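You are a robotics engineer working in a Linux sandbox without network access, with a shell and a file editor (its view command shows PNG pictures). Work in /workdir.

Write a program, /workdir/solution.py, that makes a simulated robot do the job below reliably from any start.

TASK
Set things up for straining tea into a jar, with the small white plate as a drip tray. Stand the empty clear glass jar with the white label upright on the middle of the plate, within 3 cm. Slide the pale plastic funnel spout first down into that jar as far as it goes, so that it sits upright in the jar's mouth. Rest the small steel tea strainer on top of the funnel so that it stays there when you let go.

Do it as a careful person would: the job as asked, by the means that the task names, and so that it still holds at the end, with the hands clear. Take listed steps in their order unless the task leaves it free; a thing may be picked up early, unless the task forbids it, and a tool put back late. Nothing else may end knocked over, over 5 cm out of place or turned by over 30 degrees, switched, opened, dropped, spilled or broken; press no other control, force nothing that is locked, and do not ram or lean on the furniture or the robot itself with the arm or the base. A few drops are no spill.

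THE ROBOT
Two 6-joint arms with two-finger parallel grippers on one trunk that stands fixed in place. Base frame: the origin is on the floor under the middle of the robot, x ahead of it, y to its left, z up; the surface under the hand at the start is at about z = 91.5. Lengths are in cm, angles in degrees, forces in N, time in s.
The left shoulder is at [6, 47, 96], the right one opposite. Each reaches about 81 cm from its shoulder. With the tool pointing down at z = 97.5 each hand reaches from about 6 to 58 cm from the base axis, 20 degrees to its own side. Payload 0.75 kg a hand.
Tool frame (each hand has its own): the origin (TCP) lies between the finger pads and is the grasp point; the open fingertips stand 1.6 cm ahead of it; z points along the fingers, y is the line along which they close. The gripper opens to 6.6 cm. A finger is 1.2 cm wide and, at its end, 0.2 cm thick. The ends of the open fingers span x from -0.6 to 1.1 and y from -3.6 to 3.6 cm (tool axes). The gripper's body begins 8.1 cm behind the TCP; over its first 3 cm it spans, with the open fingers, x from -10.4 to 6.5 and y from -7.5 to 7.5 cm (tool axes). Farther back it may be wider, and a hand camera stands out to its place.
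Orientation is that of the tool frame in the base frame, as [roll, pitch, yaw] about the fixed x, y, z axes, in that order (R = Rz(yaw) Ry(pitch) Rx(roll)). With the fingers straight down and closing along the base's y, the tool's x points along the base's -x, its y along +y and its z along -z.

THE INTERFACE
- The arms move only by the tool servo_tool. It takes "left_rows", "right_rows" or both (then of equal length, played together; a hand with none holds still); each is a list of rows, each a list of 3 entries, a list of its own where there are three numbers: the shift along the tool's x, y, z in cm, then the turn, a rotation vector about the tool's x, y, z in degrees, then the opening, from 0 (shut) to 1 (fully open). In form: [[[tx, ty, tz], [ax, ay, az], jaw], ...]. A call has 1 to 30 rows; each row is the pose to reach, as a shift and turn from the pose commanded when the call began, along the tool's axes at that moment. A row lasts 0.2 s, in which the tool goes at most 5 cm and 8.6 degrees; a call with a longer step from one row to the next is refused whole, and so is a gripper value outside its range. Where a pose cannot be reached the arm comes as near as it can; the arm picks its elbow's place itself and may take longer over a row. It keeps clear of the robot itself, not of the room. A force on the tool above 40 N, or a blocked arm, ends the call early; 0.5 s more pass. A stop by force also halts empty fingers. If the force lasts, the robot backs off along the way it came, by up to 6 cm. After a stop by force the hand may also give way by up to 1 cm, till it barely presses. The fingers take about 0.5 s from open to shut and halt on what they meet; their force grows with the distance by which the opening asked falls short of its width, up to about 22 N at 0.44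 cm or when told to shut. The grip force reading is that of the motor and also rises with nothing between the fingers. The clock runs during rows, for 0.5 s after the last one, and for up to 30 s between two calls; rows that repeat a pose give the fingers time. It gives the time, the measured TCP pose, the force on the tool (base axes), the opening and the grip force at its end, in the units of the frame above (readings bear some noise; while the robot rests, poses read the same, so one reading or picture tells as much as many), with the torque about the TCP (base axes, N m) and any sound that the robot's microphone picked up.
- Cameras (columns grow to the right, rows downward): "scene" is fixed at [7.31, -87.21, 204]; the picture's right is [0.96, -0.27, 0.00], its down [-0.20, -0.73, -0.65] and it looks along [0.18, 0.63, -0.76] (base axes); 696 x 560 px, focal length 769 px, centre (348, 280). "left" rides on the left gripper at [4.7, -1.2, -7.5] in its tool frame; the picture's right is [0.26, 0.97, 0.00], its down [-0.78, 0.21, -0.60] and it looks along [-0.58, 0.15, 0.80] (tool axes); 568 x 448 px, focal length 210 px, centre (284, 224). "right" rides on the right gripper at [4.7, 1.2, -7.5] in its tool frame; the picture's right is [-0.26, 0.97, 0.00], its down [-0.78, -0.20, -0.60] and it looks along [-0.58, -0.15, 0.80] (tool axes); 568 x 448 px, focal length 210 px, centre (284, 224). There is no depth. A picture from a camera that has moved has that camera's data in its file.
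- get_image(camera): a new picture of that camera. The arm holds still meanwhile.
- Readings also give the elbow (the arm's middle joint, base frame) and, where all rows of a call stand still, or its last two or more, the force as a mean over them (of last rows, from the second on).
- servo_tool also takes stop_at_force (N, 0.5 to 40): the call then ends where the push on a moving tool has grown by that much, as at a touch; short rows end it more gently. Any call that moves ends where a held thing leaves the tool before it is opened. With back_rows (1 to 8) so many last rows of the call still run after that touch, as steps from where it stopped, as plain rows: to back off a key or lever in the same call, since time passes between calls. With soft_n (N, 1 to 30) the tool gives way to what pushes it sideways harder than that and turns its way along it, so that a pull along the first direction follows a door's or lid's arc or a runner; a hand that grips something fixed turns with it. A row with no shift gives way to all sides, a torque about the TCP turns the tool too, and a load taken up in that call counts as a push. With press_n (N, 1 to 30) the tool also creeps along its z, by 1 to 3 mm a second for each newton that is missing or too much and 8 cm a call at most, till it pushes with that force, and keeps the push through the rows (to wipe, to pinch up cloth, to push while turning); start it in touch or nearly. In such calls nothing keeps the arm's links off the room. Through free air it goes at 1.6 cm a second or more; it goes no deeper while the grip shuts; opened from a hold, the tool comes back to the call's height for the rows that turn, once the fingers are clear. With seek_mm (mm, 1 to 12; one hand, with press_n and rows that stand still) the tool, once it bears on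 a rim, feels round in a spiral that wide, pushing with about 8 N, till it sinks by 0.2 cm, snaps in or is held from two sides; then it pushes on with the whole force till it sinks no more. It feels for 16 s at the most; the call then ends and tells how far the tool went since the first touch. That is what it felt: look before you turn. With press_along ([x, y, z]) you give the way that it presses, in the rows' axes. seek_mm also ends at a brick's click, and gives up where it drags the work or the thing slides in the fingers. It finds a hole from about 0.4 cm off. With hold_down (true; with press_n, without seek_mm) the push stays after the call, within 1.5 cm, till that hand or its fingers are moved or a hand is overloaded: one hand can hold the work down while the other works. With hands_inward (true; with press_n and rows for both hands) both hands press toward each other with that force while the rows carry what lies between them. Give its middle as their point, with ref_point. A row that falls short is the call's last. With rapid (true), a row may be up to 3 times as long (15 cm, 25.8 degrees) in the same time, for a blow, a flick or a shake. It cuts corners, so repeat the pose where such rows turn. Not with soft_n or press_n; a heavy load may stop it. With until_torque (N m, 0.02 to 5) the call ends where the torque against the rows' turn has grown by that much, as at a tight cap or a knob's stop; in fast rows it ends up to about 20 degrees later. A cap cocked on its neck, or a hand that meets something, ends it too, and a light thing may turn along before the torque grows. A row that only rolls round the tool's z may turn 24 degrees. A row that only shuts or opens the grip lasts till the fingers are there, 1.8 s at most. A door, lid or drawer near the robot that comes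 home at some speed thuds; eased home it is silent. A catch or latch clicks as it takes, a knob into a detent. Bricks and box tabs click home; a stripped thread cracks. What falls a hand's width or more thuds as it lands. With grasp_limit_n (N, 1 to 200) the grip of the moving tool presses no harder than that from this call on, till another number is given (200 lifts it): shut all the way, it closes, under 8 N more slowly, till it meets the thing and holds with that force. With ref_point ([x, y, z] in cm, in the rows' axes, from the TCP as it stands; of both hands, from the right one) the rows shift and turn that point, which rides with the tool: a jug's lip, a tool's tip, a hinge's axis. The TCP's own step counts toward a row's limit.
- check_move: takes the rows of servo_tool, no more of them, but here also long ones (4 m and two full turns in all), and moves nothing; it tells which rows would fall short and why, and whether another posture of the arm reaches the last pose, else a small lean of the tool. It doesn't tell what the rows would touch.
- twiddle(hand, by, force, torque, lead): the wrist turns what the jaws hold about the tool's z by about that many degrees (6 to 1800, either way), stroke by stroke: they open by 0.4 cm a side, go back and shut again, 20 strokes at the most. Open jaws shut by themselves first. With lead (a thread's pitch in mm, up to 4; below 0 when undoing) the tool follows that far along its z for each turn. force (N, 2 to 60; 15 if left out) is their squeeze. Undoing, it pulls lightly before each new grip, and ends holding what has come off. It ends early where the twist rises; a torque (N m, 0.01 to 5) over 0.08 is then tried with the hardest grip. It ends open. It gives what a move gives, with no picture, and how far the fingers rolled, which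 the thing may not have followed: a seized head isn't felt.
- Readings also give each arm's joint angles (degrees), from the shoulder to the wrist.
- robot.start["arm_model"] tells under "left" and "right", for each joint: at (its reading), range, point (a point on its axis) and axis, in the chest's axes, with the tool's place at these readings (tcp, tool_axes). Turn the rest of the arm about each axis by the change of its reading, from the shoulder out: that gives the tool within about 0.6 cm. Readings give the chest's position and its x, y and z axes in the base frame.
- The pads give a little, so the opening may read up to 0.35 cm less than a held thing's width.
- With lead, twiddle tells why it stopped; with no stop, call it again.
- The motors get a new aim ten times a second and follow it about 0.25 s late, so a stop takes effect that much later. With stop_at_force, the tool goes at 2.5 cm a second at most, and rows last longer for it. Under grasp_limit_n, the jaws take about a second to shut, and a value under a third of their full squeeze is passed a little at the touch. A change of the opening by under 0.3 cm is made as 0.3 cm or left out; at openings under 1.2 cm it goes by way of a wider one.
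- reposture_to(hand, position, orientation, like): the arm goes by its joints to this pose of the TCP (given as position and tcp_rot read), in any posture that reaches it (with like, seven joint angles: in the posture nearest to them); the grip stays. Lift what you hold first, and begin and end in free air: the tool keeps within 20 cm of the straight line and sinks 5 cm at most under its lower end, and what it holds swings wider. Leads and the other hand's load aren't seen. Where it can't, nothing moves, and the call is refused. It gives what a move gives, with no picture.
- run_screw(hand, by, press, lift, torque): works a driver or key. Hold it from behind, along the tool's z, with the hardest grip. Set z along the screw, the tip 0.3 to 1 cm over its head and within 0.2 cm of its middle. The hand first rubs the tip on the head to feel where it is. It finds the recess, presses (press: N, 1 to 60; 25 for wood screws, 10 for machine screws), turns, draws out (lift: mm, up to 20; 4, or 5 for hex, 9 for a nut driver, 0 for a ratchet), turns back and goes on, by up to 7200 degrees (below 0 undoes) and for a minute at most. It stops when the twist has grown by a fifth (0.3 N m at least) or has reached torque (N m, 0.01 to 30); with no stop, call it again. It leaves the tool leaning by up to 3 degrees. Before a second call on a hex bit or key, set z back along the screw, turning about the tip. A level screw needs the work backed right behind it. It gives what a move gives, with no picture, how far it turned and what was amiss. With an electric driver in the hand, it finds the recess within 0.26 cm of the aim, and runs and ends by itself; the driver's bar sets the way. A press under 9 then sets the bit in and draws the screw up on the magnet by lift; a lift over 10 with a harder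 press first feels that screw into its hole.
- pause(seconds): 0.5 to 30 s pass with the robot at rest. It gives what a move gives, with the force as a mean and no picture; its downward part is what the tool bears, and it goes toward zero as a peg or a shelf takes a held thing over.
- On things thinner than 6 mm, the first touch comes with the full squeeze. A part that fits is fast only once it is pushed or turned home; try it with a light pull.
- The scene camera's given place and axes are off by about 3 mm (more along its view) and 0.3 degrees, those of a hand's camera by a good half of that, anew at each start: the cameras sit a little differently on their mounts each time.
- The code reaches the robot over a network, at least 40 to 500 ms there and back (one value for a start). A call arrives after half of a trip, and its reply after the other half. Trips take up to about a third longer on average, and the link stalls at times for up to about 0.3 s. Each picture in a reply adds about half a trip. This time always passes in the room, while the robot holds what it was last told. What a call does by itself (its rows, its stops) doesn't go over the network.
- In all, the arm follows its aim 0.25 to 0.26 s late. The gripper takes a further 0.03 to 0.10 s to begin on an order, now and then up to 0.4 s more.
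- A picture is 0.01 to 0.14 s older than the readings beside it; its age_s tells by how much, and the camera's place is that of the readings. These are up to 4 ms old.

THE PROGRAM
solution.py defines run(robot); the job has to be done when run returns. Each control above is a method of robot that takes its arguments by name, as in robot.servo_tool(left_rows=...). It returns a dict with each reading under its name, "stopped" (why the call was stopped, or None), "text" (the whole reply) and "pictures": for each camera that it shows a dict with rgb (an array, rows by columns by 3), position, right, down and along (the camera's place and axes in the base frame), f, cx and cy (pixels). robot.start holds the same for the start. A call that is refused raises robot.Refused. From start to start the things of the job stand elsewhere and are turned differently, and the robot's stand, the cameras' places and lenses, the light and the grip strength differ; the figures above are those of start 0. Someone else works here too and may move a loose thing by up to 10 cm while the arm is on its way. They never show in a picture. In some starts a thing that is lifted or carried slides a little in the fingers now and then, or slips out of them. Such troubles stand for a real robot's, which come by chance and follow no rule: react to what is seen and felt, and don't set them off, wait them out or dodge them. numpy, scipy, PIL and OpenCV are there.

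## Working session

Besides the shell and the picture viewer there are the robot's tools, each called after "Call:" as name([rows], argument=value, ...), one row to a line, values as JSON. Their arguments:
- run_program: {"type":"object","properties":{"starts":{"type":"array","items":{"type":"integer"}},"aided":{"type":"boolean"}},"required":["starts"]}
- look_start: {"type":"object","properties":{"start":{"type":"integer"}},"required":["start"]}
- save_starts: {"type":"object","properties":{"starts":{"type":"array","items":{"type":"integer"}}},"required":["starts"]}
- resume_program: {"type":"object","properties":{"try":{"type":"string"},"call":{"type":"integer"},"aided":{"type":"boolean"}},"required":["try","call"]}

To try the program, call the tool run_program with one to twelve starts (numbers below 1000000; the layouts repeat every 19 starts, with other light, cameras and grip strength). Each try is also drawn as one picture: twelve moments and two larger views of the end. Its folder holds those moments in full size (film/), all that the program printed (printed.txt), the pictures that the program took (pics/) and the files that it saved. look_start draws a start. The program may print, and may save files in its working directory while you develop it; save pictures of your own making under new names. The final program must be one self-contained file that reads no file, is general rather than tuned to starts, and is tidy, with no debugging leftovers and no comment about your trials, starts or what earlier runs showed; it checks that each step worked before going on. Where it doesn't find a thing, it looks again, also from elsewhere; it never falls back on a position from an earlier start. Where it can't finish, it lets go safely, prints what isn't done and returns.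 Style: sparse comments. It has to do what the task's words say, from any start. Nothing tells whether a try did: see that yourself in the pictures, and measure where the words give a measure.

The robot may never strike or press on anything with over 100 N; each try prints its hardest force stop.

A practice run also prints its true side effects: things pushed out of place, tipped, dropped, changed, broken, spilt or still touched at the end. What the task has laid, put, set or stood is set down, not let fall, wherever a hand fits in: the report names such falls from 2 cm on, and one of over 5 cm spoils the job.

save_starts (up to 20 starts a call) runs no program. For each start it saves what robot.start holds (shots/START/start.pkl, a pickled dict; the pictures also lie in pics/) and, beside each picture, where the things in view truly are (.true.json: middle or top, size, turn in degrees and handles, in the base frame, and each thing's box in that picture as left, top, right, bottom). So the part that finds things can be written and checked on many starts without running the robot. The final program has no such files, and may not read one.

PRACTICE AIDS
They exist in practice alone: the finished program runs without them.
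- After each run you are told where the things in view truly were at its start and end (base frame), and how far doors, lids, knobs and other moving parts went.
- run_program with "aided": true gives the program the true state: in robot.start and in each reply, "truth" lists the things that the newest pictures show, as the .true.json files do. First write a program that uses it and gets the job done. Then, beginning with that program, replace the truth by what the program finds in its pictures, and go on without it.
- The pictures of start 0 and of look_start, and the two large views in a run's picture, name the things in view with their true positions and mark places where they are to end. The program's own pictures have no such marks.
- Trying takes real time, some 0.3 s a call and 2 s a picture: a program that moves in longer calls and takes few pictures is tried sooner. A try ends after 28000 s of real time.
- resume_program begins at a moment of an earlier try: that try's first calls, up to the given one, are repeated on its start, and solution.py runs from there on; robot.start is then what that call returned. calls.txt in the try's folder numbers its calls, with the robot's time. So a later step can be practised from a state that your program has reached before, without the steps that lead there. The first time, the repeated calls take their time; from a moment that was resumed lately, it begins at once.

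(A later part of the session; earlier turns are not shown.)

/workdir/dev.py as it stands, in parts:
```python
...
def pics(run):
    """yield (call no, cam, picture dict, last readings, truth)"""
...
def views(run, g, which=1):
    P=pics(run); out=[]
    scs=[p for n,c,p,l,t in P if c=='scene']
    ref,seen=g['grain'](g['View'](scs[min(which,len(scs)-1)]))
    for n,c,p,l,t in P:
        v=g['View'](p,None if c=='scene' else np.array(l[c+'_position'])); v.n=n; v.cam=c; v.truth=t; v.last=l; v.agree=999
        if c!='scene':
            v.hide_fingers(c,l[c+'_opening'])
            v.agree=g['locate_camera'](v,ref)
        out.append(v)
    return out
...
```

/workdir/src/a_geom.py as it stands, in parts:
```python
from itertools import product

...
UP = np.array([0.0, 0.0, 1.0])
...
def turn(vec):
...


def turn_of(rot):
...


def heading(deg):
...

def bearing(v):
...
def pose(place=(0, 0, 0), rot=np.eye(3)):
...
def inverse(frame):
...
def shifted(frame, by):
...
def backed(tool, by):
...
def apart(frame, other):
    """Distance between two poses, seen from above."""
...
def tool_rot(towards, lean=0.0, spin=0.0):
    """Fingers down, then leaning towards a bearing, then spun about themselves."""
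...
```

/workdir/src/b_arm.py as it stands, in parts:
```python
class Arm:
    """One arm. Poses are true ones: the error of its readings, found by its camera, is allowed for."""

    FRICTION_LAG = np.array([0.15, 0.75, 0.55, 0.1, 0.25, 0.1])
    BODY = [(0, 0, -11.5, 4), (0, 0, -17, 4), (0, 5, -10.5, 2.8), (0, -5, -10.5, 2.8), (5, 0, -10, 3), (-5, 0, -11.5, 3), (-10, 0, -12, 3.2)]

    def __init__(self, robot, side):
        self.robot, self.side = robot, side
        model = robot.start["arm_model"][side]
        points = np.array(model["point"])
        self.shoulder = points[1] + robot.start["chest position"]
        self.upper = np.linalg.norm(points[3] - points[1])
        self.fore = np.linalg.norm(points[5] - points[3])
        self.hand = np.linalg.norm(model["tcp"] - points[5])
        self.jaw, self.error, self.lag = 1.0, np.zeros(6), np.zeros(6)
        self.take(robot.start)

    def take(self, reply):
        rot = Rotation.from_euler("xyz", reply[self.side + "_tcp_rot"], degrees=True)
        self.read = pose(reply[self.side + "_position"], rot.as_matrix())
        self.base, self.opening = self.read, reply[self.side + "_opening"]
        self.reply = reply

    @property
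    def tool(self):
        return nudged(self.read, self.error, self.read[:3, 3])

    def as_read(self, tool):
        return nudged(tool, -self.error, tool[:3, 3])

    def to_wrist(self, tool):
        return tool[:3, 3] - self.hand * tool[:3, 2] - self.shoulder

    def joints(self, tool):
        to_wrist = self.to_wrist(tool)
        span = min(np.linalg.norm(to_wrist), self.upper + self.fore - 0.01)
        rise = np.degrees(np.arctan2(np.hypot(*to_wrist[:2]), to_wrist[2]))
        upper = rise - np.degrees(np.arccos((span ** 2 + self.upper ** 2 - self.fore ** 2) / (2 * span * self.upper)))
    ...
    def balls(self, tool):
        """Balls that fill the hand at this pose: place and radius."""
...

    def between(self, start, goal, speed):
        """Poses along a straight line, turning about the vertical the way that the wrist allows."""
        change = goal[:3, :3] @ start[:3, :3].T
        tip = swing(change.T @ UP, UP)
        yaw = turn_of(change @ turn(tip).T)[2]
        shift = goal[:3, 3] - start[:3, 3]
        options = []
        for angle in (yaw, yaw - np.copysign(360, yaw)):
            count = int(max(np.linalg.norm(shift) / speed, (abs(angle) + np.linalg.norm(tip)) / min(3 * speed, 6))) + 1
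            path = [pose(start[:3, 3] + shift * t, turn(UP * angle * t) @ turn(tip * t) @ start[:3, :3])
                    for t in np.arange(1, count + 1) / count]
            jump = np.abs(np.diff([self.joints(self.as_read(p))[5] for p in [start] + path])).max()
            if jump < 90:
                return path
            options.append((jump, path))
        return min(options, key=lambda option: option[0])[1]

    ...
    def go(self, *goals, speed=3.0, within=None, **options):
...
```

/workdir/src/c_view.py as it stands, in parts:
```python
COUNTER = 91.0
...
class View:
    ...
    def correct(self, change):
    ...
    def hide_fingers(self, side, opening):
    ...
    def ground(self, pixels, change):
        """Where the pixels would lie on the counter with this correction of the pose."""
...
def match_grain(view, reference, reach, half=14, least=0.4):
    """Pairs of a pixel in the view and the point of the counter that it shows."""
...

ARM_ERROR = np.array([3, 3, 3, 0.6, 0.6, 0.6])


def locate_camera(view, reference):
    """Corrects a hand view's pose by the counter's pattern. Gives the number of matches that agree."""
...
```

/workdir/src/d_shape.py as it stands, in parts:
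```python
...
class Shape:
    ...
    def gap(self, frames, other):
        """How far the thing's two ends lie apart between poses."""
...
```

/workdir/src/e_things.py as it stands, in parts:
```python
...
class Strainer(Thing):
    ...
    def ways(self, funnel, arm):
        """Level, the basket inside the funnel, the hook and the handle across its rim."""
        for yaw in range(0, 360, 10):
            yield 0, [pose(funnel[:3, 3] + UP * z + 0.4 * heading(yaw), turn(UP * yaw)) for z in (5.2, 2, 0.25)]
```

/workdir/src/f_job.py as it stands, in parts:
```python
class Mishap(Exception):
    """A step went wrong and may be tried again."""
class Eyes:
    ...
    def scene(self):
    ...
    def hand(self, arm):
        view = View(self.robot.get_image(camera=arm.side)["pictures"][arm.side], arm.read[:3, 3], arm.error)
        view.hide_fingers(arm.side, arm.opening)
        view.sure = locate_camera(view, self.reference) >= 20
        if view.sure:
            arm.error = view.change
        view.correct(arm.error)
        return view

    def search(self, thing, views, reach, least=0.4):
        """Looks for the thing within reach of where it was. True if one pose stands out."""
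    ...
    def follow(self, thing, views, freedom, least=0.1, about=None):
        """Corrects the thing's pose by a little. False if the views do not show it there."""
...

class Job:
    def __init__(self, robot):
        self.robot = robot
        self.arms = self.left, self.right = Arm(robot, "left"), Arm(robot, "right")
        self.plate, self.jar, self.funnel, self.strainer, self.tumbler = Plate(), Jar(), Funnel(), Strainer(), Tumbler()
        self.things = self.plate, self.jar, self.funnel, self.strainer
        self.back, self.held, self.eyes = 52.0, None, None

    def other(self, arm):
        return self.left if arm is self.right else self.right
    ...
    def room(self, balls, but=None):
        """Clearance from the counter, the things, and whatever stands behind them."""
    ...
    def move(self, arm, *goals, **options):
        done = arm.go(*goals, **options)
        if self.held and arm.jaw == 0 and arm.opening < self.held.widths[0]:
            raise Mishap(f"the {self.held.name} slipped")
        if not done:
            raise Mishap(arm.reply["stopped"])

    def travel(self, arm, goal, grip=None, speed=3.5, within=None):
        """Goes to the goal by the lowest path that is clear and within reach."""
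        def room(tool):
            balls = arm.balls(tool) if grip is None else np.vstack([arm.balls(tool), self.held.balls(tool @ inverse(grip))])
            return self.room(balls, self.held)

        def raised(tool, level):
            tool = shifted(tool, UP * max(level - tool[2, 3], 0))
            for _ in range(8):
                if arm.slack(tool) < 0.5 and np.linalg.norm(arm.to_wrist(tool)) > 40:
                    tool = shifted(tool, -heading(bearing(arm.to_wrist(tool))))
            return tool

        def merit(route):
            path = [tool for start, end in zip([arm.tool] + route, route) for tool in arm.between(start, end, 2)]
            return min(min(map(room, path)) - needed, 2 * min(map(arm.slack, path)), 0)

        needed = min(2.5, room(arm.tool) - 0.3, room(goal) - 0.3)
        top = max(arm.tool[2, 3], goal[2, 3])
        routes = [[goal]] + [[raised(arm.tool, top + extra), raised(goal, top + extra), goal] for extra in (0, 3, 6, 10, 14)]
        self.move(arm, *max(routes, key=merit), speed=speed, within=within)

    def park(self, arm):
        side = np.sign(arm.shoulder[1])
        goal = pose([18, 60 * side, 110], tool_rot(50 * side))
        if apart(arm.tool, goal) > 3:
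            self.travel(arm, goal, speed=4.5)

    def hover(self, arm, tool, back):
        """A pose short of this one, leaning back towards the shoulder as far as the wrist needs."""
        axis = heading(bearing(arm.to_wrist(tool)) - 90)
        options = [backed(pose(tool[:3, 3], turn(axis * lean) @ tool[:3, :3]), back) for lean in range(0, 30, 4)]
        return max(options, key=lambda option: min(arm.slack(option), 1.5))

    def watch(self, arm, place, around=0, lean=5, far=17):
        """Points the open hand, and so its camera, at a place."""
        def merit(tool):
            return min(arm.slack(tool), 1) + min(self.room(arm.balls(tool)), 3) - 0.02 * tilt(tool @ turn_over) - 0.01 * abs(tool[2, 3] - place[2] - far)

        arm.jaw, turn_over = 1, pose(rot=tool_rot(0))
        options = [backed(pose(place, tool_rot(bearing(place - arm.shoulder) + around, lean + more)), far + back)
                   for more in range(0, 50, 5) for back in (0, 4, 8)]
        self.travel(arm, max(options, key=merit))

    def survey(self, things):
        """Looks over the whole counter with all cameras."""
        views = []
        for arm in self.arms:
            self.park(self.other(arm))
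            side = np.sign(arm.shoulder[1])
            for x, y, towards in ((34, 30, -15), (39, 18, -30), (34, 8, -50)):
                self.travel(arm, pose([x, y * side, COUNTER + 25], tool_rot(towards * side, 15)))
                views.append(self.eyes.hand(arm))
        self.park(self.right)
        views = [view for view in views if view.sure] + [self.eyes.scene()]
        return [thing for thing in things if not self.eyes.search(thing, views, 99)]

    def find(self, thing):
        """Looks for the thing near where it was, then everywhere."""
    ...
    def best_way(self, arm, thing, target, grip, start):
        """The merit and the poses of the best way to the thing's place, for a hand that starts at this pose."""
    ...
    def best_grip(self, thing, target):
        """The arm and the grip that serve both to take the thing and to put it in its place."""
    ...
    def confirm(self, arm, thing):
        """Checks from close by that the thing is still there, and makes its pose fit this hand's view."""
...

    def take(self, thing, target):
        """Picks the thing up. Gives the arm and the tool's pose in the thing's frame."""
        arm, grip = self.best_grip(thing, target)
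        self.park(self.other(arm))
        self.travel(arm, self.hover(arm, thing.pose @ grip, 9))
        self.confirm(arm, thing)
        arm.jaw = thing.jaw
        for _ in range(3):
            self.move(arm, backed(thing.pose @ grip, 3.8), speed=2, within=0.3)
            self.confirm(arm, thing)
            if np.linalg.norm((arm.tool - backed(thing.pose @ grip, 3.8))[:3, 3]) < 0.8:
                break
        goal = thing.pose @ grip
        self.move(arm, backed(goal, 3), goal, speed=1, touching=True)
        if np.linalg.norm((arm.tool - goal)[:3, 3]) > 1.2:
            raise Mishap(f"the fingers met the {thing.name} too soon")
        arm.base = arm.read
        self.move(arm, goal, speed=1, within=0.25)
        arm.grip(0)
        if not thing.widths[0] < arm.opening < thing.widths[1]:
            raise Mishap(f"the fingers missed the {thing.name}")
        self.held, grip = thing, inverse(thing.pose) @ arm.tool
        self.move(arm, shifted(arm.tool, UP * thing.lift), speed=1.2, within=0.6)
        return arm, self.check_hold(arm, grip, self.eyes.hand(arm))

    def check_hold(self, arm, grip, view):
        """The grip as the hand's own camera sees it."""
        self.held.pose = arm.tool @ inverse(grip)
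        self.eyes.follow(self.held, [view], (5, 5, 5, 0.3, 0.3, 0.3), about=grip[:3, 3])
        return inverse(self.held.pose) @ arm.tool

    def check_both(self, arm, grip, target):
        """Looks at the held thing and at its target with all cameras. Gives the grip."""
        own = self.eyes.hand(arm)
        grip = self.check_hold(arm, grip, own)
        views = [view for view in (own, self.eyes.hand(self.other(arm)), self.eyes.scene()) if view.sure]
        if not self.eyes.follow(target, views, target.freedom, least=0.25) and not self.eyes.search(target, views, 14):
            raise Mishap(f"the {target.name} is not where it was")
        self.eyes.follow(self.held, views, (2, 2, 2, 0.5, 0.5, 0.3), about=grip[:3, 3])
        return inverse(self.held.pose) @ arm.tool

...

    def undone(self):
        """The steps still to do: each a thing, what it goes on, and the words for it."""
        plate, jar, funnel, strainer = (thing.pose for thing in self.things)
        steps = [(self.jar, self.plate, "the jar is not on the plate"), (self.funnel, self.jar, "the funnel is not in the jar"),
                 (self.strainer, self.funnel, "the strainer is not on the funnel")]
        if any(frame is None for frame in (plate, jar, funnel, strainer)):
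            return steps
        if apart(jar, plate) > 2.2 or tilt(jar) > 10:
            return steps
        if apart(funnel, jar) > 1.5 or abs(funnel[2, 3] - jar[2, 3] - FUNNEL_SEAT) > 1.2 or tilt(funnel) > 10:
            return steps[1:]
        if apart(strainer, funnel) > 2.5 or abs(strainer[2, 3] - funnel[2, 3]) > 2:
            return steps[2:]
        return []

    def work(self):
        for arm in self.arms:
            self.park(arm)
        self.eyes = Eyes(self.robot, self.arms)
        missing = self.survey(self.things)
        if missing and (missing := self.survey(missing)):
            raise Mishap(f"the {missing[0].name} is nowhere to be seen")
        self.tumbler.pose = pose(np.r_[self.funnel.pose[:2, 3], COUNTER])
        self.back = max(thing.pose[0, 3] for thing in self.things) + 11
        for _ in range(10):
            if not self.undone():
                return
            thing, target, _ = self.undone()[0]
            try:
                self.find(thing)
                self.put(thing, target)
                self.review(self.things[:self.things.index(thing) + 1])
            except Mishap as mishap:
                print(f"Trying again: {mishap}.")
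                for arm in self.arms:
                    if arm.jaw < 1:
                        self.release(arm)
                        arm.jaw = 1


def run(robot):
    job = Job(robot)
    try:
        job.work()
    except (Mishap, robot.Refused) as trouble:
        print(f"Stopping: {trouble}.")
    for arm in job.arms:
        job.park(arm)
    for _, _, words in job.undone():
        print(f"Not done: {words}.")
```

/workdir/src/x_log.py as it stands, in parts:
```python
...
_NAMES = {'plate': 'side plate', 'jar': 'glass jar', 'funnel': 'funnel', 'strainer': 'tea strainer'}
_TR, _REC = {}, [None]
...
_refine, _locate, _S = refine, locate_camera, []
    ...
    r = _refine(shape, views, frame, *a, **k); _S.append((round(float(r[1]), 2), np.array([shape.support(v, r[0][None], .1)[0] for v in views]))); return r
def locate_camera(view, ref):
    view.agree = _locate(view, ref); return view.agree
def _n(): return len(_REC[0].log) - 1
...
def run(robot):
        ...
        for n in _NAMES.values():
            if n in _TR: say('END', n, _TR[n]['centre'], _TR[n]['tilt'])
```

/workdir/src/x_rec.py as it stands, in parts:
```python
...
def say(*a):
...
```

View /workdir/pics/m.png

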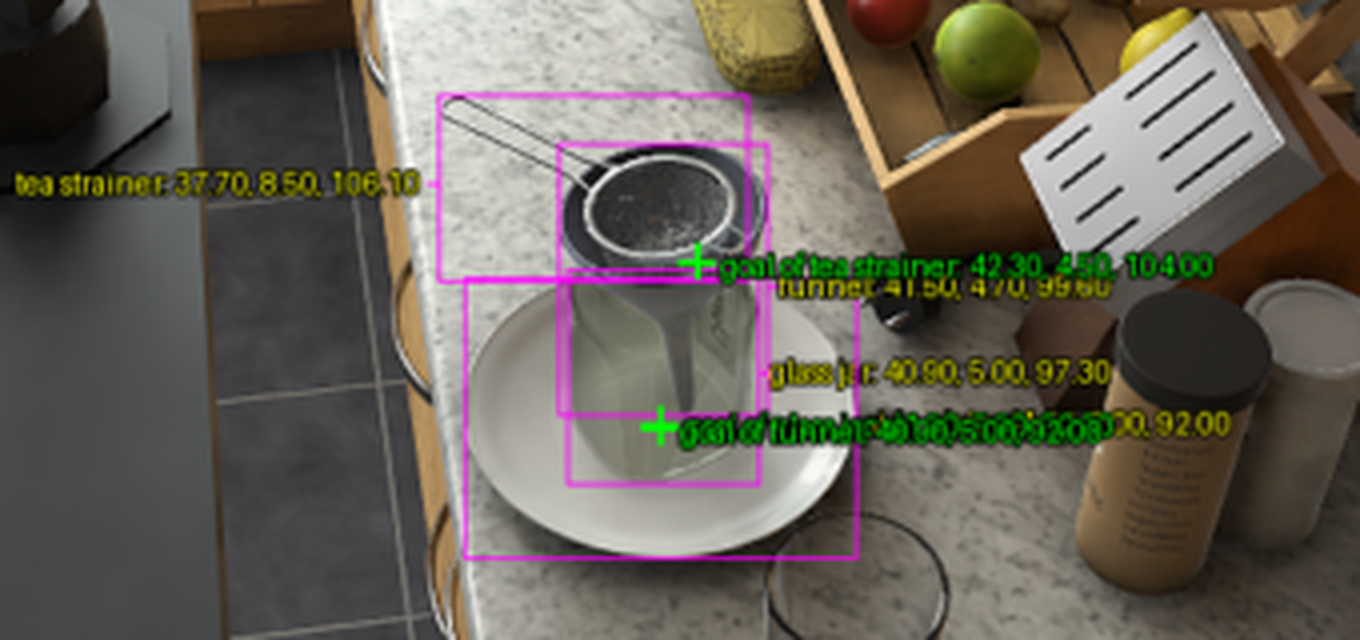

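```bash
cd /workdir && python3 - <<'E'
p='src/c_view.py'; s=open(p).read()
a=s.index('ARM_ERROR = '); 
s=s[:a]+'''def locate_camera(view, reference, doubt):
    """Corrects a hand view's pose by the counter's pattern. Gives the number of matches that agree."""
    prior = view.change
    for reach, slack in ((34, 0.6), (8, 0.3), (4, 0.2)):
        pixels, points = match_grain(view, reference, reach)
        if len(points) < 6:
            return 0

        def misses(change):
            return (view.ground(pixels, change) - points)[:, :2]

        now = misses(prior)
        slope = np.stack([(misses(prior + d) - now) / 0.01 for d in np.eye(6) * 0.01], axis=2)
        picks = np.random.default_rng(0).integers(len(points), size=(300, 3))
        rows = slope[picks].reshape(-1, 6, 6) / (slack / 3)
        normal = rows.transpose(0, 2, 1) @ rows + np.diag(doubt ** -2)
        steps = np.linalg.solve(normal, -rows.transpose(0, 2, 1) @ now[picks].reshape(-1, 6, 1) / (slack / 3))[..., 0]
        gaps = np.linalg.norm(now + np.einsum("nij,kj->kni", slope, steps), axis=2)
        best = np.argmax(np.clip(1 - (gaps / slack) ** 2, 0, 1).sum(axis=1) - 0.1 * ((steps / doubt) ** 2).sum(axis=1))
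        good = gaps[best] < slack
        view.correct(least_squares(lambda c: np.r_[misses(c)[good].ravel() / slack, (c - prior) / doubt],
                                   prior + steps[best], loss="soft_l1", f_scale=0.7).x)
    return int(good.sum())
'''
open(p,'w').write(s)
E
cat > t_reg.py <<'E'
import sys, dev, numpy as np, pickle
g=dev.lib('a_geom','b_arm','c_view')
run=sys.argv[1]; P=dev.pics(run)
scs=[p for n,c,p,l,t in P if c=='scene']
ref,_=g['grain'](g['View'](scs[1]))
err={'left':np.zeros(6),'right':np.zeros(6)}; at={}
for n,c,p,l,t in P:
    if c=='scene' or n=='000': continue
    pos=np.array(l[c+'_position']); rot=g['Rotation'].from_euler('xyz',l[c+'_tcp_rot'],degrees=True).as_matrix()
    out=[]
    d=99 if c not in at else np.linalg.norm(pos-at[c][0])+.3*np.linalg.norm(g['turn_of'](rot@at[c][1].T))
    for doubt in (np.array([3,3,3,.6,.6,.6]), np.array([3,3,3,.6,.6,.6])*min(1,.15+d/40)):
        v=g['View'](p,pos,err[c]); v.hide_fingers(c,l[c+'_opening']); k=g['locate_camera'](v,ref,doubt); out+= [k,v.change]
    if k>=15: err[c]=v.change; at[c]=pos,rot
    print(n,c[0],pos.round(0),f'{d:.0f}',*out)
E
python3 t_reg.py runs/011_start1
```

```text
006 l [ 34.  30. 115.] 99 106 [ 3.58  2.59 -2.92  0.73  1.36 -0.15] 106 [ 3.58  2.59 -2.92  0.73  1.36 -0.15]
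009 l [ 38.  16. 116.] 18 130 [ 3.89  2.04 -3.    0.98  1.43 -0.23] 131 [ 3.89  2.03 -3.    0.98  1.43 -0.23]
011 l [ 33.   6. 115.] 18 111 [ 3.85  1.14 -3.23  1.07  1.5  -0.29] 111 [ 3.86  1.14 -3.23  1.07  1.5  -0.29]
015 r [ 34. -30. 115.] 99 127 [-3.05 -2.    3.68  0.13  0.74  0.12] 127 [-3.05 -2.    3.68  0.13  0.74  0.12]
018 r [ 39. -18. 115.] 16 109 [-2.63 -2.45  3.46  0.03  0.91  0.09] 109 [-2.63 -2.44  3.46  0.04  0.91  0.1 ]
020 r [ 34.  -8. 115.] 17 108 [-1.83 -2.88  3.31 -0.01  0.98  0.1 ] 108 [-1.83 -2.87  3.32 -0.01  0.98  0.11]
026 l [ 46.  25. 114.] 26 103 [ 2.32  2.72 -3.84  0.74  1.25 -0.26] 103 [ 2.32  2.73 -3.84  0.75  1.25 -0.26]
029 l [ 46.  25. 110.] 21 74 [ 1.61  2.57 -3.91  0.25  1.19 -0.08] 76 [ 1.63  2.67 -3.93  0.28  1.18 -0.08]
033 l [ 46.  24. 105.] 8 30 [ 3.26  2.86 -4.27  0.24  0.68  0.01] 30 [ 1.2   2.89 -4.02  0.28  1.18  0.09]
037 l [ 46.  24. 106.] 1 30 [ 1.39  3.28 -4.01  0.35  1.16  0.03] 32 [ 1.34  3.02 -3.99  0.28  1.19  0.06]
044 l [ 45.  25. 106.] 1 39 [ 0.99  2.45 -3.94  0.17  1.23 -0.05] 39 [ 1.22  2.8  -4.05  0.27  1.18  0.02]
050 l [ 45.  27. 119.] 32 89 [ 2.6   2.53 -3.71  0.76  1.22 -0.38] 90 [ 2.63  2.47 -3.71  0.73  1.21 -0.38]
053 l [ 42.  24. 112.] 21 88 [ 2.7   1.92 -4.01  0.75  1.32 -0.38] 89 [ 2.71  1.94 -4.01  0.76  1.31 -0.38]
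058 l [ 43.  26. 107.] 33 32 [ 1.3   3.1  -4.25  0.45  1.08  0.06] 35 [ 1.22  2.89 -4.18  0.38  1.08  0.  ]
061 l [ 43.  26. 106.] 2 34 [ 1.26  3.13 -4.12  0.39  1.09  0.07] 35 [ 1.24  3.11 -4.17  0.38  1.09  0.05]
068 l [ 42.  26. 106.] 3 30 [ 0.8   2.73 -4.11  0.32  1.28 -0.04] 29 [ 1.37  2.96 -4.11  0.38  1.13  0.02]
073 l [ 38.   4. 105.] 32 9 [ 3.22  2.93 -3.14  1.14  1.19  0.26] 9 [ 3.22  2.91 -3.14  1.14  1.19  0.26]
074 r [ 30. -11. 120.] 14 96 [-2.73 -4.33  2.64 -0.17  1.14  0.12] 95 [-2.7  -4.31  2.67 -0.14  1.11  0.13]
082 l [ 28.  19. 121.] 42 136 [ 4.81  0.25 -2.21  1.16  1.31 -0.54] 136 [ 4.81  0.25 -2.21  1.16  1.31 -0.54]
083 r [ 31. -11. 120.] 0 116 [-2.7  -4.38  2.64 -0.16  1.09  0.11] 117 [-2.71 -4.35  2.64 -0.14  1.1   0.12]
088 r [ 37. -15. 122.] 21 125 [-2.96 -2.37  2.65 -0.02  1.03  0.38] 125 [-2.96 -2.39  2.65 -0.03  1.03  0.37]
091 r [ 41. -19. 112.] 40 83 [-2.87 -3.2   3.72 -0.02  0.7  -0.26] 83 [-2.87 -3.2   3.72 -0.02  0.7  -0.26]
096 r [ 41. -16. 109.] 5 52 [-3.04 -3.14  4.17 -0.01  0.82 -0.2 ] 52 [-2.74 -3.17  4.14 -0.02  0.73 -0.24]
102 r [ 42. -15. 116.] 8 50 [-2.61 -2.28  3.92  0.53  0.66  0.01] 46 [-2.63 -2.98  3.54  0.14  0.71 -0.11]
106 r [ 35.   1. 117.] 23 60 [-1.9  -4.02  2.84  0.05  0.96 -0.07] 61 [-1.86 -3.94  2.93  0.12  0.93 -0.07]
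107 l [ 28.  19. 120.] 2 132 [ 4.6   0.2  -2.6   1.11  1.31 -0.55] 132 [ 4.61  0.23 -2.61  1.12  1.31 -0.54]
111 r [ 37.   2. 108.] 13 9 [ 0.93 -2.01  1.99  0.13  1.64 -0.42] 5 [-0.88 -3.14  4.82  0.06  1.11 -0.15]
112 l [ 28.  19. 121.] 0 123 [ 4.63  0.22 -2.57  1.11  1.28 -0.53] 122 [ 4.61  0.22 -2.59  1.13  1.3  -0.54]
119 l [ 28.  19. 121.] 0 120 [ 4.65  0.25 -2.54  1.12  1.26 -0.53] 120 [ 4.62  0.24 -2.57  1.13  1.29 -0.55]
120 r [ 30. -12. 122.] 36 153 [-2.72 -4.26  2.52 -0.03  1.07  0.18] 153 [-2.72 -4.26  2.52 -0.03  1.07  0.18]
124 l [ 34.  28. 113.] 24 116 [ 2.44  2.37 -3.9   0.54  1.32 -0.1 ] 117 [ 2.45  2.36 -3.9   0.54  1.32 -0.11]
127 l [ 34.  36. 102.] 21 44 [ 1.17  2.09 -4.63  0.15  0.86 -0.18] 45 [ 1.19  2.08 -4.63  0.15  0.86 -0.18]
130 l [34. 35. 97.] 6 22 [ 1.41  2.22 -4.61  0.16  0.83 -0.17] 22 [ 1.36  2.16 -4.63  0.16  0.83 -0.18]
136 l [35. 34. 98.] 2 19 [ 1.84  1.94 -4.94  0.14  0.89 -0.32] 18 [ 1.57  2.25 -4.66  0.15  0.88 -0.22]
142 l [ 37.  10. 112.] 39 74 [ 3.5   1.74 -3.33  0.82  1.38 -0.21] 74 [ 3.5   1.74 -3.33  0.82  1.38 -0.21]
143 r [ 31. -12. 120.] 2 161 [-2.74 -4.17  2.73 -0.04  1.02  0.13] 161 [-2.78 -4.17  2.7  -0.06  1.06  0.16]
147 l [ 36.  10. 109.] 3 69 [ 3.35  1.63 -3.48  0.86  1.5  -0.24] 68 [ 3.5   1.65 -3.43  0.86  1.44 -0.25]
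148 r [ 31. -12. 120.] 0 159 [-2.69 -4.23  2.74 -0.05  0.99  0.1 ] 161 [-2.77 -4.19  2.7  -0.07  1.05  0.14]
154 l [ 27.  19. 121.] 28 118 [ 4.74  0.31 -2.34  1.22  1.33 -0.55] 118 [ 4.74  0.31 -2.34  1.22  1.32 -0.55]
155 r [ 31. -12. 120.] 0 157 [-2.67 -4.22  2.76 -0.06  0.98  0.12] 160 [-2.73 -4.21  2.72 -0.07  1.03  0.14]
```

```bash
cd /workdir && python3 - <<'E'
p='src/b_arm.py'; s=open(p).read()
s=s.replace('''    BODY = [''','''    ERROR = np.array([3, 3, 3, 0.6, 0.6, 0.6])
    BODY = [''')
s=s.replace('''        self.jaw, self.error, self.lag = 1.0, np.zeros(6), np.zeros(6)
''','''        self.jaw, self.error, self.lag, self.checked = 1.0, np.zeros(6), np.zeros(6), np.eye(4)
''')
s=s.replace('''    def as_read(self, tool):''','''    @property
    def doubt(self):
        """How far the error may have changed since the camera last found it."""
        step = inverse(self.checked) @ self.read
        return self.ERROR * min(1, 0.15 + np.linalg.norm(step[:3, 3]) / 40 + np.linalg.norm(turn_of(step[:3, :3])) / 130)

    def as_read(self, tool):''')
s=s.replace('''    def between(self, start''','''    def short_of(self, tool, back):
        """A pose behind this one, leaning towards the shoulder as far as the wrist needs."""
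        axis = heading(bearing(self.to_wrist(tool)) - 90)
        options = [backed(pose(tool[:3, 3], turn(axis * lean) @ tool[:3, :3]), back) for lean in range(0, 30, 3)]
        return max(options, key=lambda option: min(self.slack(option), 1.2))

    def between(self, start''')
open(p,'w').write(s)

p='src/e_things.py'; s=open(p).read()
s=s.replace('''            yield 0, [pose(funnel[:3, 3] + UP * z + 0.4 * heading(yaw), turn(UP * yaw)) for z in (5.2, 2, 0.25)]''',
'''            yield 0, [pose(funnel[:3, 3] + UP * z + forward * heading(yaw), turn(UP * yaw) @ turn([0, 2, 0]))
                      for forward, z in ((0.3, 5.2), (0.7, 1.5), (0.85, 0.1))]''')
open(p,'w').write(s)

p='src/f_job.py'; s=open(p).read()
s=s.replace('''        view.sure = locate_camera(view, self.reference) >= 20
        if view.sure:
            arm.error = view.change
''','''        view.sure = locate_camera(view, self.reference, arm.doubt) >= 16
        if view.sure:
            arm.error, arm.checked = view.change, arm.read
''')
a=s.index('    def hover(self'); b=s.index('    def watch(self')
s=s[:a]+s[b:]
a=s.index('    def take(self'); b=s.index('    def undone(self')
s=s[:a]+'''    def take(self, thing, target):
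        arm, grip = self.best_grip(thing, target)
        self.park(self.other(arm))
        self.travel(arm, arm.short_of(thing.pose @ grip, 9))
        self.confirm(arm, thing)
        arm.jaw = thing.jaw
        for _ in range(3):
            self.move(arm, backed(thing.pose @ grip, 3.8), speed=2, within=0.3)
            self.confirm(arm, thing)
            if np.linalg.norm((arm.tool - backed(thing.pose @ grip, 3.8))[:3, 3]) < 0.8:
                break
        goal = thing.pose @ grip
        self.move(arm, backed(goal, 3), goal, speed=1, touching=True)
        if np.linalg.norm((arm.tool - goal)[:3, 3]) > 1.2:
            raise Mishap(f"the fingers met the {thing.name} too soon")
        arm.base = arm.read
        self.move(arm, goal, speed=1, within=0.25)
        arm.grip(0)
        if not thing.widths[0] < arm.opening < thing.widths[1]:
            raise Mishap(f"the fingers missed the {thing.name}")
        self.hold = Hold(arm, thing)
        self.move(arm, shifted(arm.tool, UP * thing.lift), speed=1.2, within=0.6)
        self.check_hold(self.eyes.hand(arm))

    def check_hold(self, view):
        """Finds how the thing lies in the fingers, by the hand's own camera."""
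        hold = self.hold
        hold.carry()
        if self.eyes.follow(hold.thing, [view], (5, 5, 5, 0.3, 0.3, 0.3), about=hold.grip[:3, 3]) or \\
                self.eyes.follow(hold.thing, [view], (12, 12, 12, 0.7, 0.7, 0.7), least=0.2, about=hold.grip[:3, 3]):
            hold.note()

    def check_both(self, target):
        """Looks at the held thing and at its target with all cameras."""
        hold = self.hold
        own = self.eyes.hand(hold.arm)
        self.check_hold(own)
        views = [view for view in (own, self.eyes.hand(self.other(hold.arm)), self.eyes.scene()) if view.sure]
        if not self.eyes.follow(target, views, target.freedom, least=0.25) and not self.eyes.search(target, views, 14):
            raise Mishap(f"the {target.name} is not where it was")
        self.eyes.follow(hold.thing, views, (2, 2, 2, 0.5, 0.5, 0.3), about=hold.grip[:3, 3])
        hold.note()

    def way_to(self, target):
        way = self.best_way(self.hold.arm, self.hold.thing, target, self.hold.grip, self.hold.arm.tool)[1]
        if way is None:
            raise Mishap(f"the {target.name} is out of reach")
        return way

    def put(self, target):
        """Takes the held thing to its place on the target, checking at each stage, and lets go."""
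        hold, arm = self.hold, self.hold.arm
        self.watch_stack(self.other(arm))
        for _ in range(4):
            was, goal = target.pose, self.way_to(target)[0]
            self.travel(arm, goal @ hold.grip, speed=1.3, within=0.3)
            self.check_both(target)
            if apart(target.pose, was) < 1.5 and hold.thing.shape.gap(hold.thing.pose, goal) < 2:
                break
        else:
            raise Mishap(f"the {hold.thing.name} does not come over the {target.name}")
        way = self.way_to(target)
        if len(way) > 2:
            self.move(arm, *(frame @ hold.grip for frame in way[:-1]), speed=0.9, within=0.25)
            was = target.pose
            self.check_both(target)
            way = [shifted(frame, (target.pose - was)[:3, 3]) for frame in way]
        self.move(arm, way[-2] @ hold.grip, way[-1] @ hold.grip, speed=0.5, touching=True)
        if hold.thing is not self.jar and (arm.tool - way[-1] @ hold.grip)[2, 3] > 0.2:
            arm.base = arm.read
            self.move(arm, way[-1] @ hold.grip, speed=0.5)
        self.release(arm)

    def release(self, arm):
        arm.grip(self.hold.thing.jaw if self.hold else max(arm.jaw, 0.5))
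        if self.hold:
            self.hold.carry()
        self.hold = None
        arm.go(arm.short_of(arm.tool, 5.5), speed=1.2)
        arm.jaw = 1

    def let_go(self):
        """Puts a held thing back where it was taken from, and frees the fingers."""
        hold = self.hold
        if hold and hold.firm:
            with suppress(Mishap):
                self.travel(hold.arm, shifted(hold.origin, UP * hold.thing.lift) @ hold.grip, speed=1.3, within=0.3)
                self.move(hold.arm, hold.origin @ hold.grip, speed=0.6, touching=True)
        for arm in self.arms:
            if arm.jaw < 1:
                self.release(arm)

    def review(self, things):
        """Looks at the stack from both sides, and elsewhere for what is missing from it."""
        for arm in self.arms:
            self.watch_stack(arm)
        views = [view for view in (*map(self.eyes.hand, self.arms), self.eyes.scene()) if view.sure]
        missing = [thing for thing in things if not self.eyes.follow(thing, views, np.maximum(thing.freedom, (2, 2, 0, 0.4, 0.4, 0.3)), least=0.2)]
        for thing in missing:
            self.find(thing)

'''+s[b:]
s=s.replace('''class Job:
''','''class Hold:
    """A thing in a hand. The grip is the tool's pose in the thing's frame."""

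    def __init__(self, arm, thing):
        self.arm, self.thing, self.origin = arm, thing, thing.pose
        self.note()

    def note(self):
        self.grip = inverse(self.thing.pose) @ self.arm.tool

    def carry(self):
        self.thing.pose = self.arm.tool @ inverse(self.grip)

    @property
    def firm(self):
        return self.arm.opening > self.thing.widths[0]


class Job:
''')
s=s.replace("self.back, self.held, self.eyes = 52.0, None, None","self.back, self.hold, self.eyes = 52.0, None, None")
s=s.replace('''        if self.held and arm.jaw == 0 and arm.opening < self.held.widths[0]:
            raise Mishap(f"the {self.held.name} slipped")
''','''        if self.hold:
            self.hold.arm.sense(arm.reply)
            self.hold.carry()
            if not self.hold.firm:
                raise Mishap(f"the {self.hold.thing.name} slipped")
''')
s=s.replace('''    def travel(self, arm, goal, grip=None, speed=3.5, within=None):''','''    def travel(self, arm, goal, speed=3.5, within=None):''')
s=s.replace('''            balls = arm.balls(tool) if grip is None else np.vstack([arm.balls(tool), self.held.balls(tool @ inverse(grip))])
            return self.room(balls, self.held)
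''','''            if self.hold and self.hold.arm is arm:
                return self.room(np.vstack([arm.balls(tool), self.hold.thing.balls(tool @ inverse(self.hold.grip))]), self.hold.thing)
            return self.room(arm.balls(tool))
''')
s=s.replace('''    def survey(self''','''    def watch_stack(self, arm):
        self.watch(arm, np.r_[self.plate.pose[:2, 3], COUNTER + 7], lean=40, far=22)

    def survey(self''')
a=s.index('        for _ in range(10):\n            if not self.undone'); b=s.index('def run(')
s=s[:a]+'''        for _ in range(10):
            if not self.undone():
                return
            thing, target, _ = self.undone()[0]
            try:
                self.find(thing)
                self.take(thing, target)
                self.put(target)
            except Mishap as mishap:
                print(f"Trying again: {mishap}.")
                self.let_go()
            self.review(self.things[:self.things.index(thing) + 1])


'''+s[b:]
s=s.replace('''    for arm in job.arms:
        job.park(arm)
    for _, _, words''','''    job.let_go()
    for arm in job.arms:
        with suppress(Mishap):
            job.park(arm)
    for _, _, words''')
s=s.replace('''        arm.jaw, turn_over = 1, pose(rot=tool_rot(0))
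''','''        turn_over = pose(rot=tool_rot(0))
''')
s=s.replace('''        self.travel(arm, max(options, key=merit))
''','''        self.travel(arm, max(options, key=merit))
''')
s=s.replace('''        if apart(arm.tool, goal) > 3:
            self.travel(arm, goal, speed=4.5)
''','''        self.travel(arm, goal, speed=4.5)
''')
s=s.replace('''        needed = min(2.5''','''        if not within and np.abs(arm.tool - goal)[:3].max() < 1.5 and np.abs(arm.tool - goal)[:3, :3].max() < 0.1:
            return
        needed = min(2.5''')
open(p,'w').write(s)

p='src/b_arm.py'; s=open(p).read()
s=s.replace('''        self.base, self.opening = self.read, reply[self.side + "_opening"]
        self.reply = reply
''','''        self.base, self.reply = self.read, reply
        self.sense(reply)

    def sense(self, reply):
        self.opening = reply[self.side + "_opening"]
''')
open(p,'w').write(s)
p='src/a_geom.py'; s=open(p).read()
s=s.replace("from itertools import product","from contextlib import suppress\nfrom itertools import product")
open(p,'w').write(s)
p='src/x_log.py'; s=open(p).read()
s=s.replace('''def locate_camera(view, ref):
    view.agree = _locate(view, ref); return view.agree''','''def locate_camera(view, *a):
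    view.agree = _locate(view, *a); return view.agree''')
s=s.replace('''            if n in _TR: say('END', n, _TR[n]['centre'], _TR[n]['tilt'])''','''            if n in _TR: say('END', n, _TR[n]['centre'], _TR[n]['tilt'])
        if _TR: print('tilts', [_TR[n]['tilt'] for n in _NAMES.values() if n in _TR])''')
open(p,'w').write(s)
p='dev.py'; s=open(p).read()
s=s.replace("g['locate_camera'](v,ref)","g['locate_camera'](v,ref,np.array([3,3,3,.6,.6,.6]))")
open(p,'w').write(s)
E
./mk.sh dev
```

```text
1040 solution.py
```

Call:
run_program(starts=[0,2,10,11], aided=true)

```text
start 0: the program ran to its end; ended at 248 s after 124 calls; force stops 0; side effects: none; picture: runs/012_start0/film.png
truly, at the start (base frame, cm): glass jar middle [42.1, 18.6, 96.7], turned -9.0 degrees; side plate middle [36.0, 0.0, 92.0], turned -90.0 degrees; funnel middle [41.0, -18.0, 99.0], turned -90.0 degrees; glass jar top [42.1, 18.6, 91.4], turned -9.0 degrees; tea strainer middle [29.4, 23.7, 93.4], turned 95.0 degrees; blender plug middle [51.2, 5.7, 92.7], turned -58.0 degrees; tumbler middle [41.0, -18.0, 95.6], turned -90.0 degrees; scouring sponge middle [48.0, 31.0, 92.4]; tomato middle [55.4, 27.4, 95.4], turned 110.0 degrees; cooling rack middle [62.8, -64.7, 95.7], turned -90.0 degrees; tomato middle [65.7, 14.0, 112.0], turned 61.0 degrees; rye loaf middle [65.0, -64.6, 103.0]; tomato middle [66.0, 20.2, 112.2], turned 9.0 degrees; apricot middle [54.3, 31.6, 94.9], turned -90.0 degrees; lime middle [59.6, 21.2, 96.0], turned -89.0 degrees; enamel pan middle [63.1, -56.7, 94.9], turned 88.0 degrees
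truly, at the end (base frame, cm): glass jar middle [36.1, 0.0, 97.3], turned -23.0 degrees; side plate middle [36.0, 0.0, 92.0], turned -90.0 degrees; funnel middle [36.1, -0.1, 99.6], turned -84.0 degrees; glass jar top [36.1, 0.0, 92.0], turned -23.0 degrees; tea strainer middle [32.4, 1.6, 106.5], turned -21.0 degrees; rear left ring knob middle [26.4, -59.6, 81.2], turned to 0.0 degrees (shut 0.0, open 180.0); front right ring knob middle [26.4, -52.4, 81.2], turned to 0.0 degrees (shut 0.0, open 180.0); rear right ring knob middle [26.4, -66.8, 81.2], turned to 0.0 degrees (shut 0.0, open 180.0); front left ring knob middle [26.4, -45.2, 81.2], turned to 0.0 degrees (shut 0.0, open 180.0); oven heat knob middle [26.4, -74.0, 81.2], turned to 0.0 degrees (shut 0.0, open 220.0); oven lamp knob middle [26.4, -81.2, 81.2], turned to 0.0 degrees (shut 0.0, open 60.0); teapot lid middle [52.8, 71.6, 92.5], turned -80.0 degrees; scouring sponge middle [48.0, 31.0, 92.4]; cutlery drawer middle [46.1, 45.2, 77.5], slid to 0.0 (shut 0.0, open 37.0)
truly, parts that move: cutlery drawer slides from 0 (shut) to 370 (open) mm: 0 at the start, 0 to 0 on the way, 0 at the end; blender button slides from 0 (shut) to 2 (open) mm: -0 at the start, -0 to -0 on the way, -0 at the end; utensil drawer slides from 0 (shut) to 370 (open) mm: 0 at the start, 0 to 0 on the way, 0 at the end; hood fan button slides from 0 (shut) to 2 (open) mm: -0 at the start, -0 to -0 on the way, -0 at the end; front left ring knob turns from 0 (shut) to 180 (open) degrees: 0 at the start, 0 to 0 on the way, 0 at the end; rear left ring knob turns from 0 (shut) to 180 (open) degrees: 0 at the start, 0 to 0 on the way, 0 at the end; front right ring knob turns from 0 (shut) to 180 (open) degrees: 0 at the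 start, 0 to 0 on the way, 0 at the end; rear right ring knob turns from 0 (shut) to 180 (open) degrees: 0 at the start, 0 to 0 on the way, 0 at the end
tilts [0, 0, 1, 13]

start 2: the program ran to its end; ended at 274 s after 133 calls; force stops 0; side effects: none; picture: runs/012_start2/film.png
truly, at the start (base frame, cm): glass jar middle [43.1, 17.3, 96.7], turned 12.0 degrees; side plate middle [36.0, 0.0, 92.0], turned -90.0 degrees; funnel middle [41.0, -18.0, 99.0], turned -90.0 degrees; glass jar top [43.1, 17.3, 91.4], turned 12.0 degrees; tea strainer middle [29.7, 27.5, 93.4], turned -92.0 degrees; scouring sponge middle [48.0, 31.0, 92.4]; tomato middle [55.4, 27.4, 95.4], turned 110.0 degrees; apricot middle [54.3, 31.6, 94.9], turned -90.0 degrees; blender plug middle [51.2, 5.7, 92.7], turned -58.0 degrees; tomato middle [66.0, 20.2, 112.2], turned 9.0 degrees; tomato middle [65.7, 14.0, 112.0], turned 61.0 degrees; lime middle [59.6, 21.2, 96.0], turned -89.0 degrees; tumbler middle [41.0, -18.0, 95.6], turned -90.0 degrees; tomato middle [57.0, 35.8, 95.5], turned 160.0 degrees; tomato middle [68.5, 26.7, 112.1], turned -40.0 degrees; cooling rack middle [62.8, -64.7, 95.7], turned -90.0 degrees
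truly, at the end (base frame, cm): glass jar middle [35.9, -0.3, 97.3], turned 10.0 degrees; side plate middle [36.0, 0.0, 92.0], turned -90.0 degrees; funnel middle [36.2, -0.1, 99.6], turned -85.0 degrees; glass jar top [35.9, -0.3, 92.0], turned 10.0 degrees; tea strainer middle [34.9, 3.6, 106.7], turned -80.0 degrees; rear left ring knob middle [26.4, -59.6, 81.2], turned to 0.0 degrees (shut 0.0, open 180.0); front right ring knob middle [26.4, -52.4, 81.2], turned to 0.0 degrees (shut 0.0, open 180.0); rear right ring knob middle [26.4, -66.8, 81.2], turned to 0.0 degrees (shut 0.0, open 180.0); front left ring knob middle [26.4, -45.2, 81.2], turned to 0.0 degrees (shut 0.0, open 180.0); oven heat knob middle [26.4, -74.0, 81.2], turned to 0.0 degrees (shut 0.0, open 220.0); oven lamp knob middle [26.4, -81.2, 81.2], turned to 0.0 degrees (shut 0.0, open 60.0)
truly, parts that move: blender button slides from 0 (shut) to 2 (open) mm: -0 at the start, -0 to -0 on the way, -0 at the end; utensil drawer slides from 0 (shut) to 370 (open) mm: 0 at the start, 0 to 0 on the way, 0 at the end; rear left ring knob turns from 0 (shut) to 180 (open) degrees: 0 at the start, 0 to 0 on the way, 0 at the end; front right ring knob turns from 0 (shut) to 180 (open) degrees: 0 at the start, 0 to 0 on the way, 0 at the end; rear right ring knob turns from 0 (shut) to 180 (open) degrees: 0 at the start, 0 to 0 on the way, 0 at the end; front left ring knob turns from 0 (shut) to 180 (open) degrees: 0 at the start, 0 to 0 on the way, 0 at the end; cutlery drawer slides from 0 (shut) to 370 (open) mm: 0 at the start, 0 to 0 on the way, 0 at the end; oven heat knob turns from 0 (shut) to 220 (open) degrees: 0 at the start, 0 to 0 on the way, 0 at the end
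Trying again: the jar is not where it was.
tilts [0, 0, 4, 16]

start 10: the program ran to its end; ended at 532 s after 211 calls; force stops 0; side effects: tea strainer tipped; picture: runs/012_start10/film.png
truly, at the start (base frame, cm): glass jar middle [48.2, 8.0, 96.7], turned -99.0 degrees; side plate middle [41.0, -10.0, 92.0], turned -90.0 degrees; funnel middle [46.0, -28.0, 99.0], turned -90.0 degrees; glass jar top [48.2, 8.0, 91.4], turned -99.0 degrees; tea strainer middle [33.3, 15.5, 93.4], turned -83.0 degrees; tumbler middle [46.0, -28.0, 95.6], turned -90.0 degrees; salt lid middle [62.8, -21.2, 104.8], turned -142.0 degrees; teapot lid middle [57.8, 61.6, 92.5], turned -80.0 degrees; blender plug middle [56.2, -4.3, 92.7], turned -58.0 degrees; salt canister middle [62.8, -21.2, 98.1], turned -142.0 degrees; scouring sponge middle [53.0, 21.0, 92.4]; tomato middle [62.0, 25.7, 95.5], turned 160.0 degrees
truly, at the end (base frame, cm): glass jar middle [40.4, -10.1, 97.3], turned -153.0 degrees; side plate middle [41.0, -10.0, 92.0], turned -90.0 degrees; funnel middle [40.4, -10.3, 99.6], turned -73.0 degrees; glass jar top [40.4, -10.1, 92.0], turned -153.0 degrees; tea strainer middle [36.1, 17.4, 91.3], turned 101.0 degrees; front right ring knob middle [31.4, -62.4, 81.2], turned to 0.0 degrees (shut 0.0, open 180.0); front left ring knob middle [31.4, -55.2, 81.2], turned to 0.0 degrees (shut 0.0, open 180.0); rear left ring knob middle [31.4, -69.6, 81.2], turned to 0.0 degrees (shut 0.0, open 180.0); rear right ring knob middle [31.4, -76.8, 81.2], turned to 0.0 degrees (shut 0.0, open 180.0); oven heat knob middle [31.4, -84.0, 81.2], turned to 0.0 degrees (shut 0.0, open 220.0); oven lamp knob middle [31.4, -91.2, 81.2],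 turned to 0.0 degrees (shut 0.0, open 60.0); teapot lid middle [57.8, 61.6, 92.5], turned -80.0 degrees
truly, parts that move: front right ring knob turns from 0 (shut) to 180 (open) degrees: 0 at the start, 0 to 0 on the way, 0 at the end; front left ring knob turns from 0 (shut) to 180 (open) degrees: 0 at the start, 0 to 0 on the way, 0 at the end; rear left ring knob turns from 0 (shut) to 180 (open) degrees: 0 at the start, 0 to 0 on the way, 0 at the end; rear right ring knob turns from 0 (shut) to 180 (open) degrees: 0 at the start, 0 to 0 on the way, 0 at the end; oven heat knob turns from 0 (shut) to 220 (open) degrees: 0 at the start, 0 to 0 on the way, 0 at the end; oven lamp knob turns from 0 (shut) to 60 (open) degrees: 0 at the start, 0 to 0 on the way, 0 at the end; utensil drawer slides from 0 (shut) to 370 (open) mm: 0 at the start, 0 to 0 on the way, 0 at the end; blender button slides from 0 (shut) to 2 (open) mm: -0 at the start, -0 to -0 on the way, -0 at the end
Trying again: the strainer is not where it was.
Trying again: the funnel is out of reach.
Trying again: the strainer is out of reach.
Trying again: the strainer is out of reach.
Trying again: the strainer is out of reach.
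Trying again: the strainer is out of reach.
Trying again: the strainer is out of reach.
Trying again: the strainer is out of reach.
Not done: the strainer is not on the funnel.
tilts [0, 0, 2, 166]

start 11: the program ran to its end; ended at 234 s after 118 calls; force stops 0; side effects: none; picture: runs/012_start11/film.png
truly, at the start (base frame, cm): glass jar middle [42.7, 31.5, 96.7], turned 3.0 degrees; side plate middle [39.5, 9.2, 92.0], turned -177.0 degrees; funnel middle [46.0, -8.0, 99.0], turned -90.0 degrees; glass jar top [42.7, 31.5, 91.4], turned 3.0 degrees; tea strainer middle [33.8, 31.0, 93.4], turned -89.0 degrees; rear left ring knob middle [31.4, -49.6, 81.2], turned to 0.0 degrees (shut 0.0, open 180.0); front right ring knob middle [31.4, -42.4, 81.2], turned to 0.0 degrees (shut 0.0, open 180.0); rear right ring knob middle [31.4, -56.8, 81.2], turned to 0.0 degrees (shut 0.0, open 180.0); front left ring knob middle [31.4, -35.2, 81.2], turned to 0.0 degrees (shut 0.0, open 180.0); blender plug middle [56.2, 15.7, 92.7], turned -58.0 degrees; oven heat knob middle [31.4, -64.0, 81.2], turned to 0.0 degrees (shut 0.0, open 220.0); scouring sponge middle [53.0, 41.0, 92.4]; cooling rack middle [67.8, -54.7, 95.7], turned -90.0 degrees; tumbler middle [46.0, -8.0, 95.6], turned -90.0 degrees; tomato middle [60.4, 37.4, 95.4], turned 110.0 degrees; tomato middle [70.7, 24.0, 112.0], turned 61.0 degrees
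truly, at the end (base frame, cm): glass jar middle [39.3, 9.3, 97.3], turned 3.0 degrees; side plate middle [39.5, 9.2, 92.0], turned -177.0 degrees; funnel middle [39.4, 9.3, 99.6], turned -94.0 degrees; glass jar top [39.3, 9.3, 92.0], turned 3.0 degrees; tea strainer middle [39.1, 13.3, 106.5], turned -88.0 degrees; rear right ring knob middle [31.4, -56.8, 81.2], turned to 0.0 degrees (shut 0.0, open 180.0); oven heat knob middle [31.4, -64.0, 81.2], turned to 0.0 degrees (shut 0.0, open 220.0); rear left ring knob middle [31.4, -49.6, 81.2], turned to 0.0 degrees (shut 0.0, open 180.0); oven lamp knob middle [31.4, -71.2, 81.2], turned to 0.0 degrees (shut 0.0, open 60.0); front right ring knob middle [31.4, -42.4, 81.2], turned to 0.0 degrees (shut 0.0, open 180.0); front left ring knob middle [31.4, -35.2, 81.2], turned to 0.0 degrees (shut 0.0, open 180.0); scouring sponge middle [53.0, 41.0, 92.4]
truly, parts that move: rear left ring knob turns from 0 (shut) to 180 (open) degrees: 0 at the start, 0 to 0 on the way, 0 at the end; front right ring knob turns from 0 (shut) to 180 (open) degrees: 0 at the start, 0 to 0 on the way, 0 at the end; rear right ring knob turns from 0 (shut) to 180 (open) degrees: 0 at the start, 0 to 0 on the way, 0 at the end; front left ring knob turns from 0 (shut) to 180 (open) degrees: 0 at the start, 0 to 0 on the way, 0 at the end; oven heat knob turns from 0 (shut) to 220 (open) degrees: 0 at the start, 0 to 0 on the way, 0 at the end; oven lamp knob turns from 0 (shut) to 60 (open) degrees: 0 at the start, 0 to 0 on the way, 0 at the end; utensil drawer slides from 0 (shut) to 370 (open) mm: 0 at the start, 0 to 0 on the way, 0 at the end; blender button slides from 0 (shut) to 2 (open) mm: -0 at the start, -0 to -0 on the way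, -0 at the end
tilts [0, 0, 1, 14]
```

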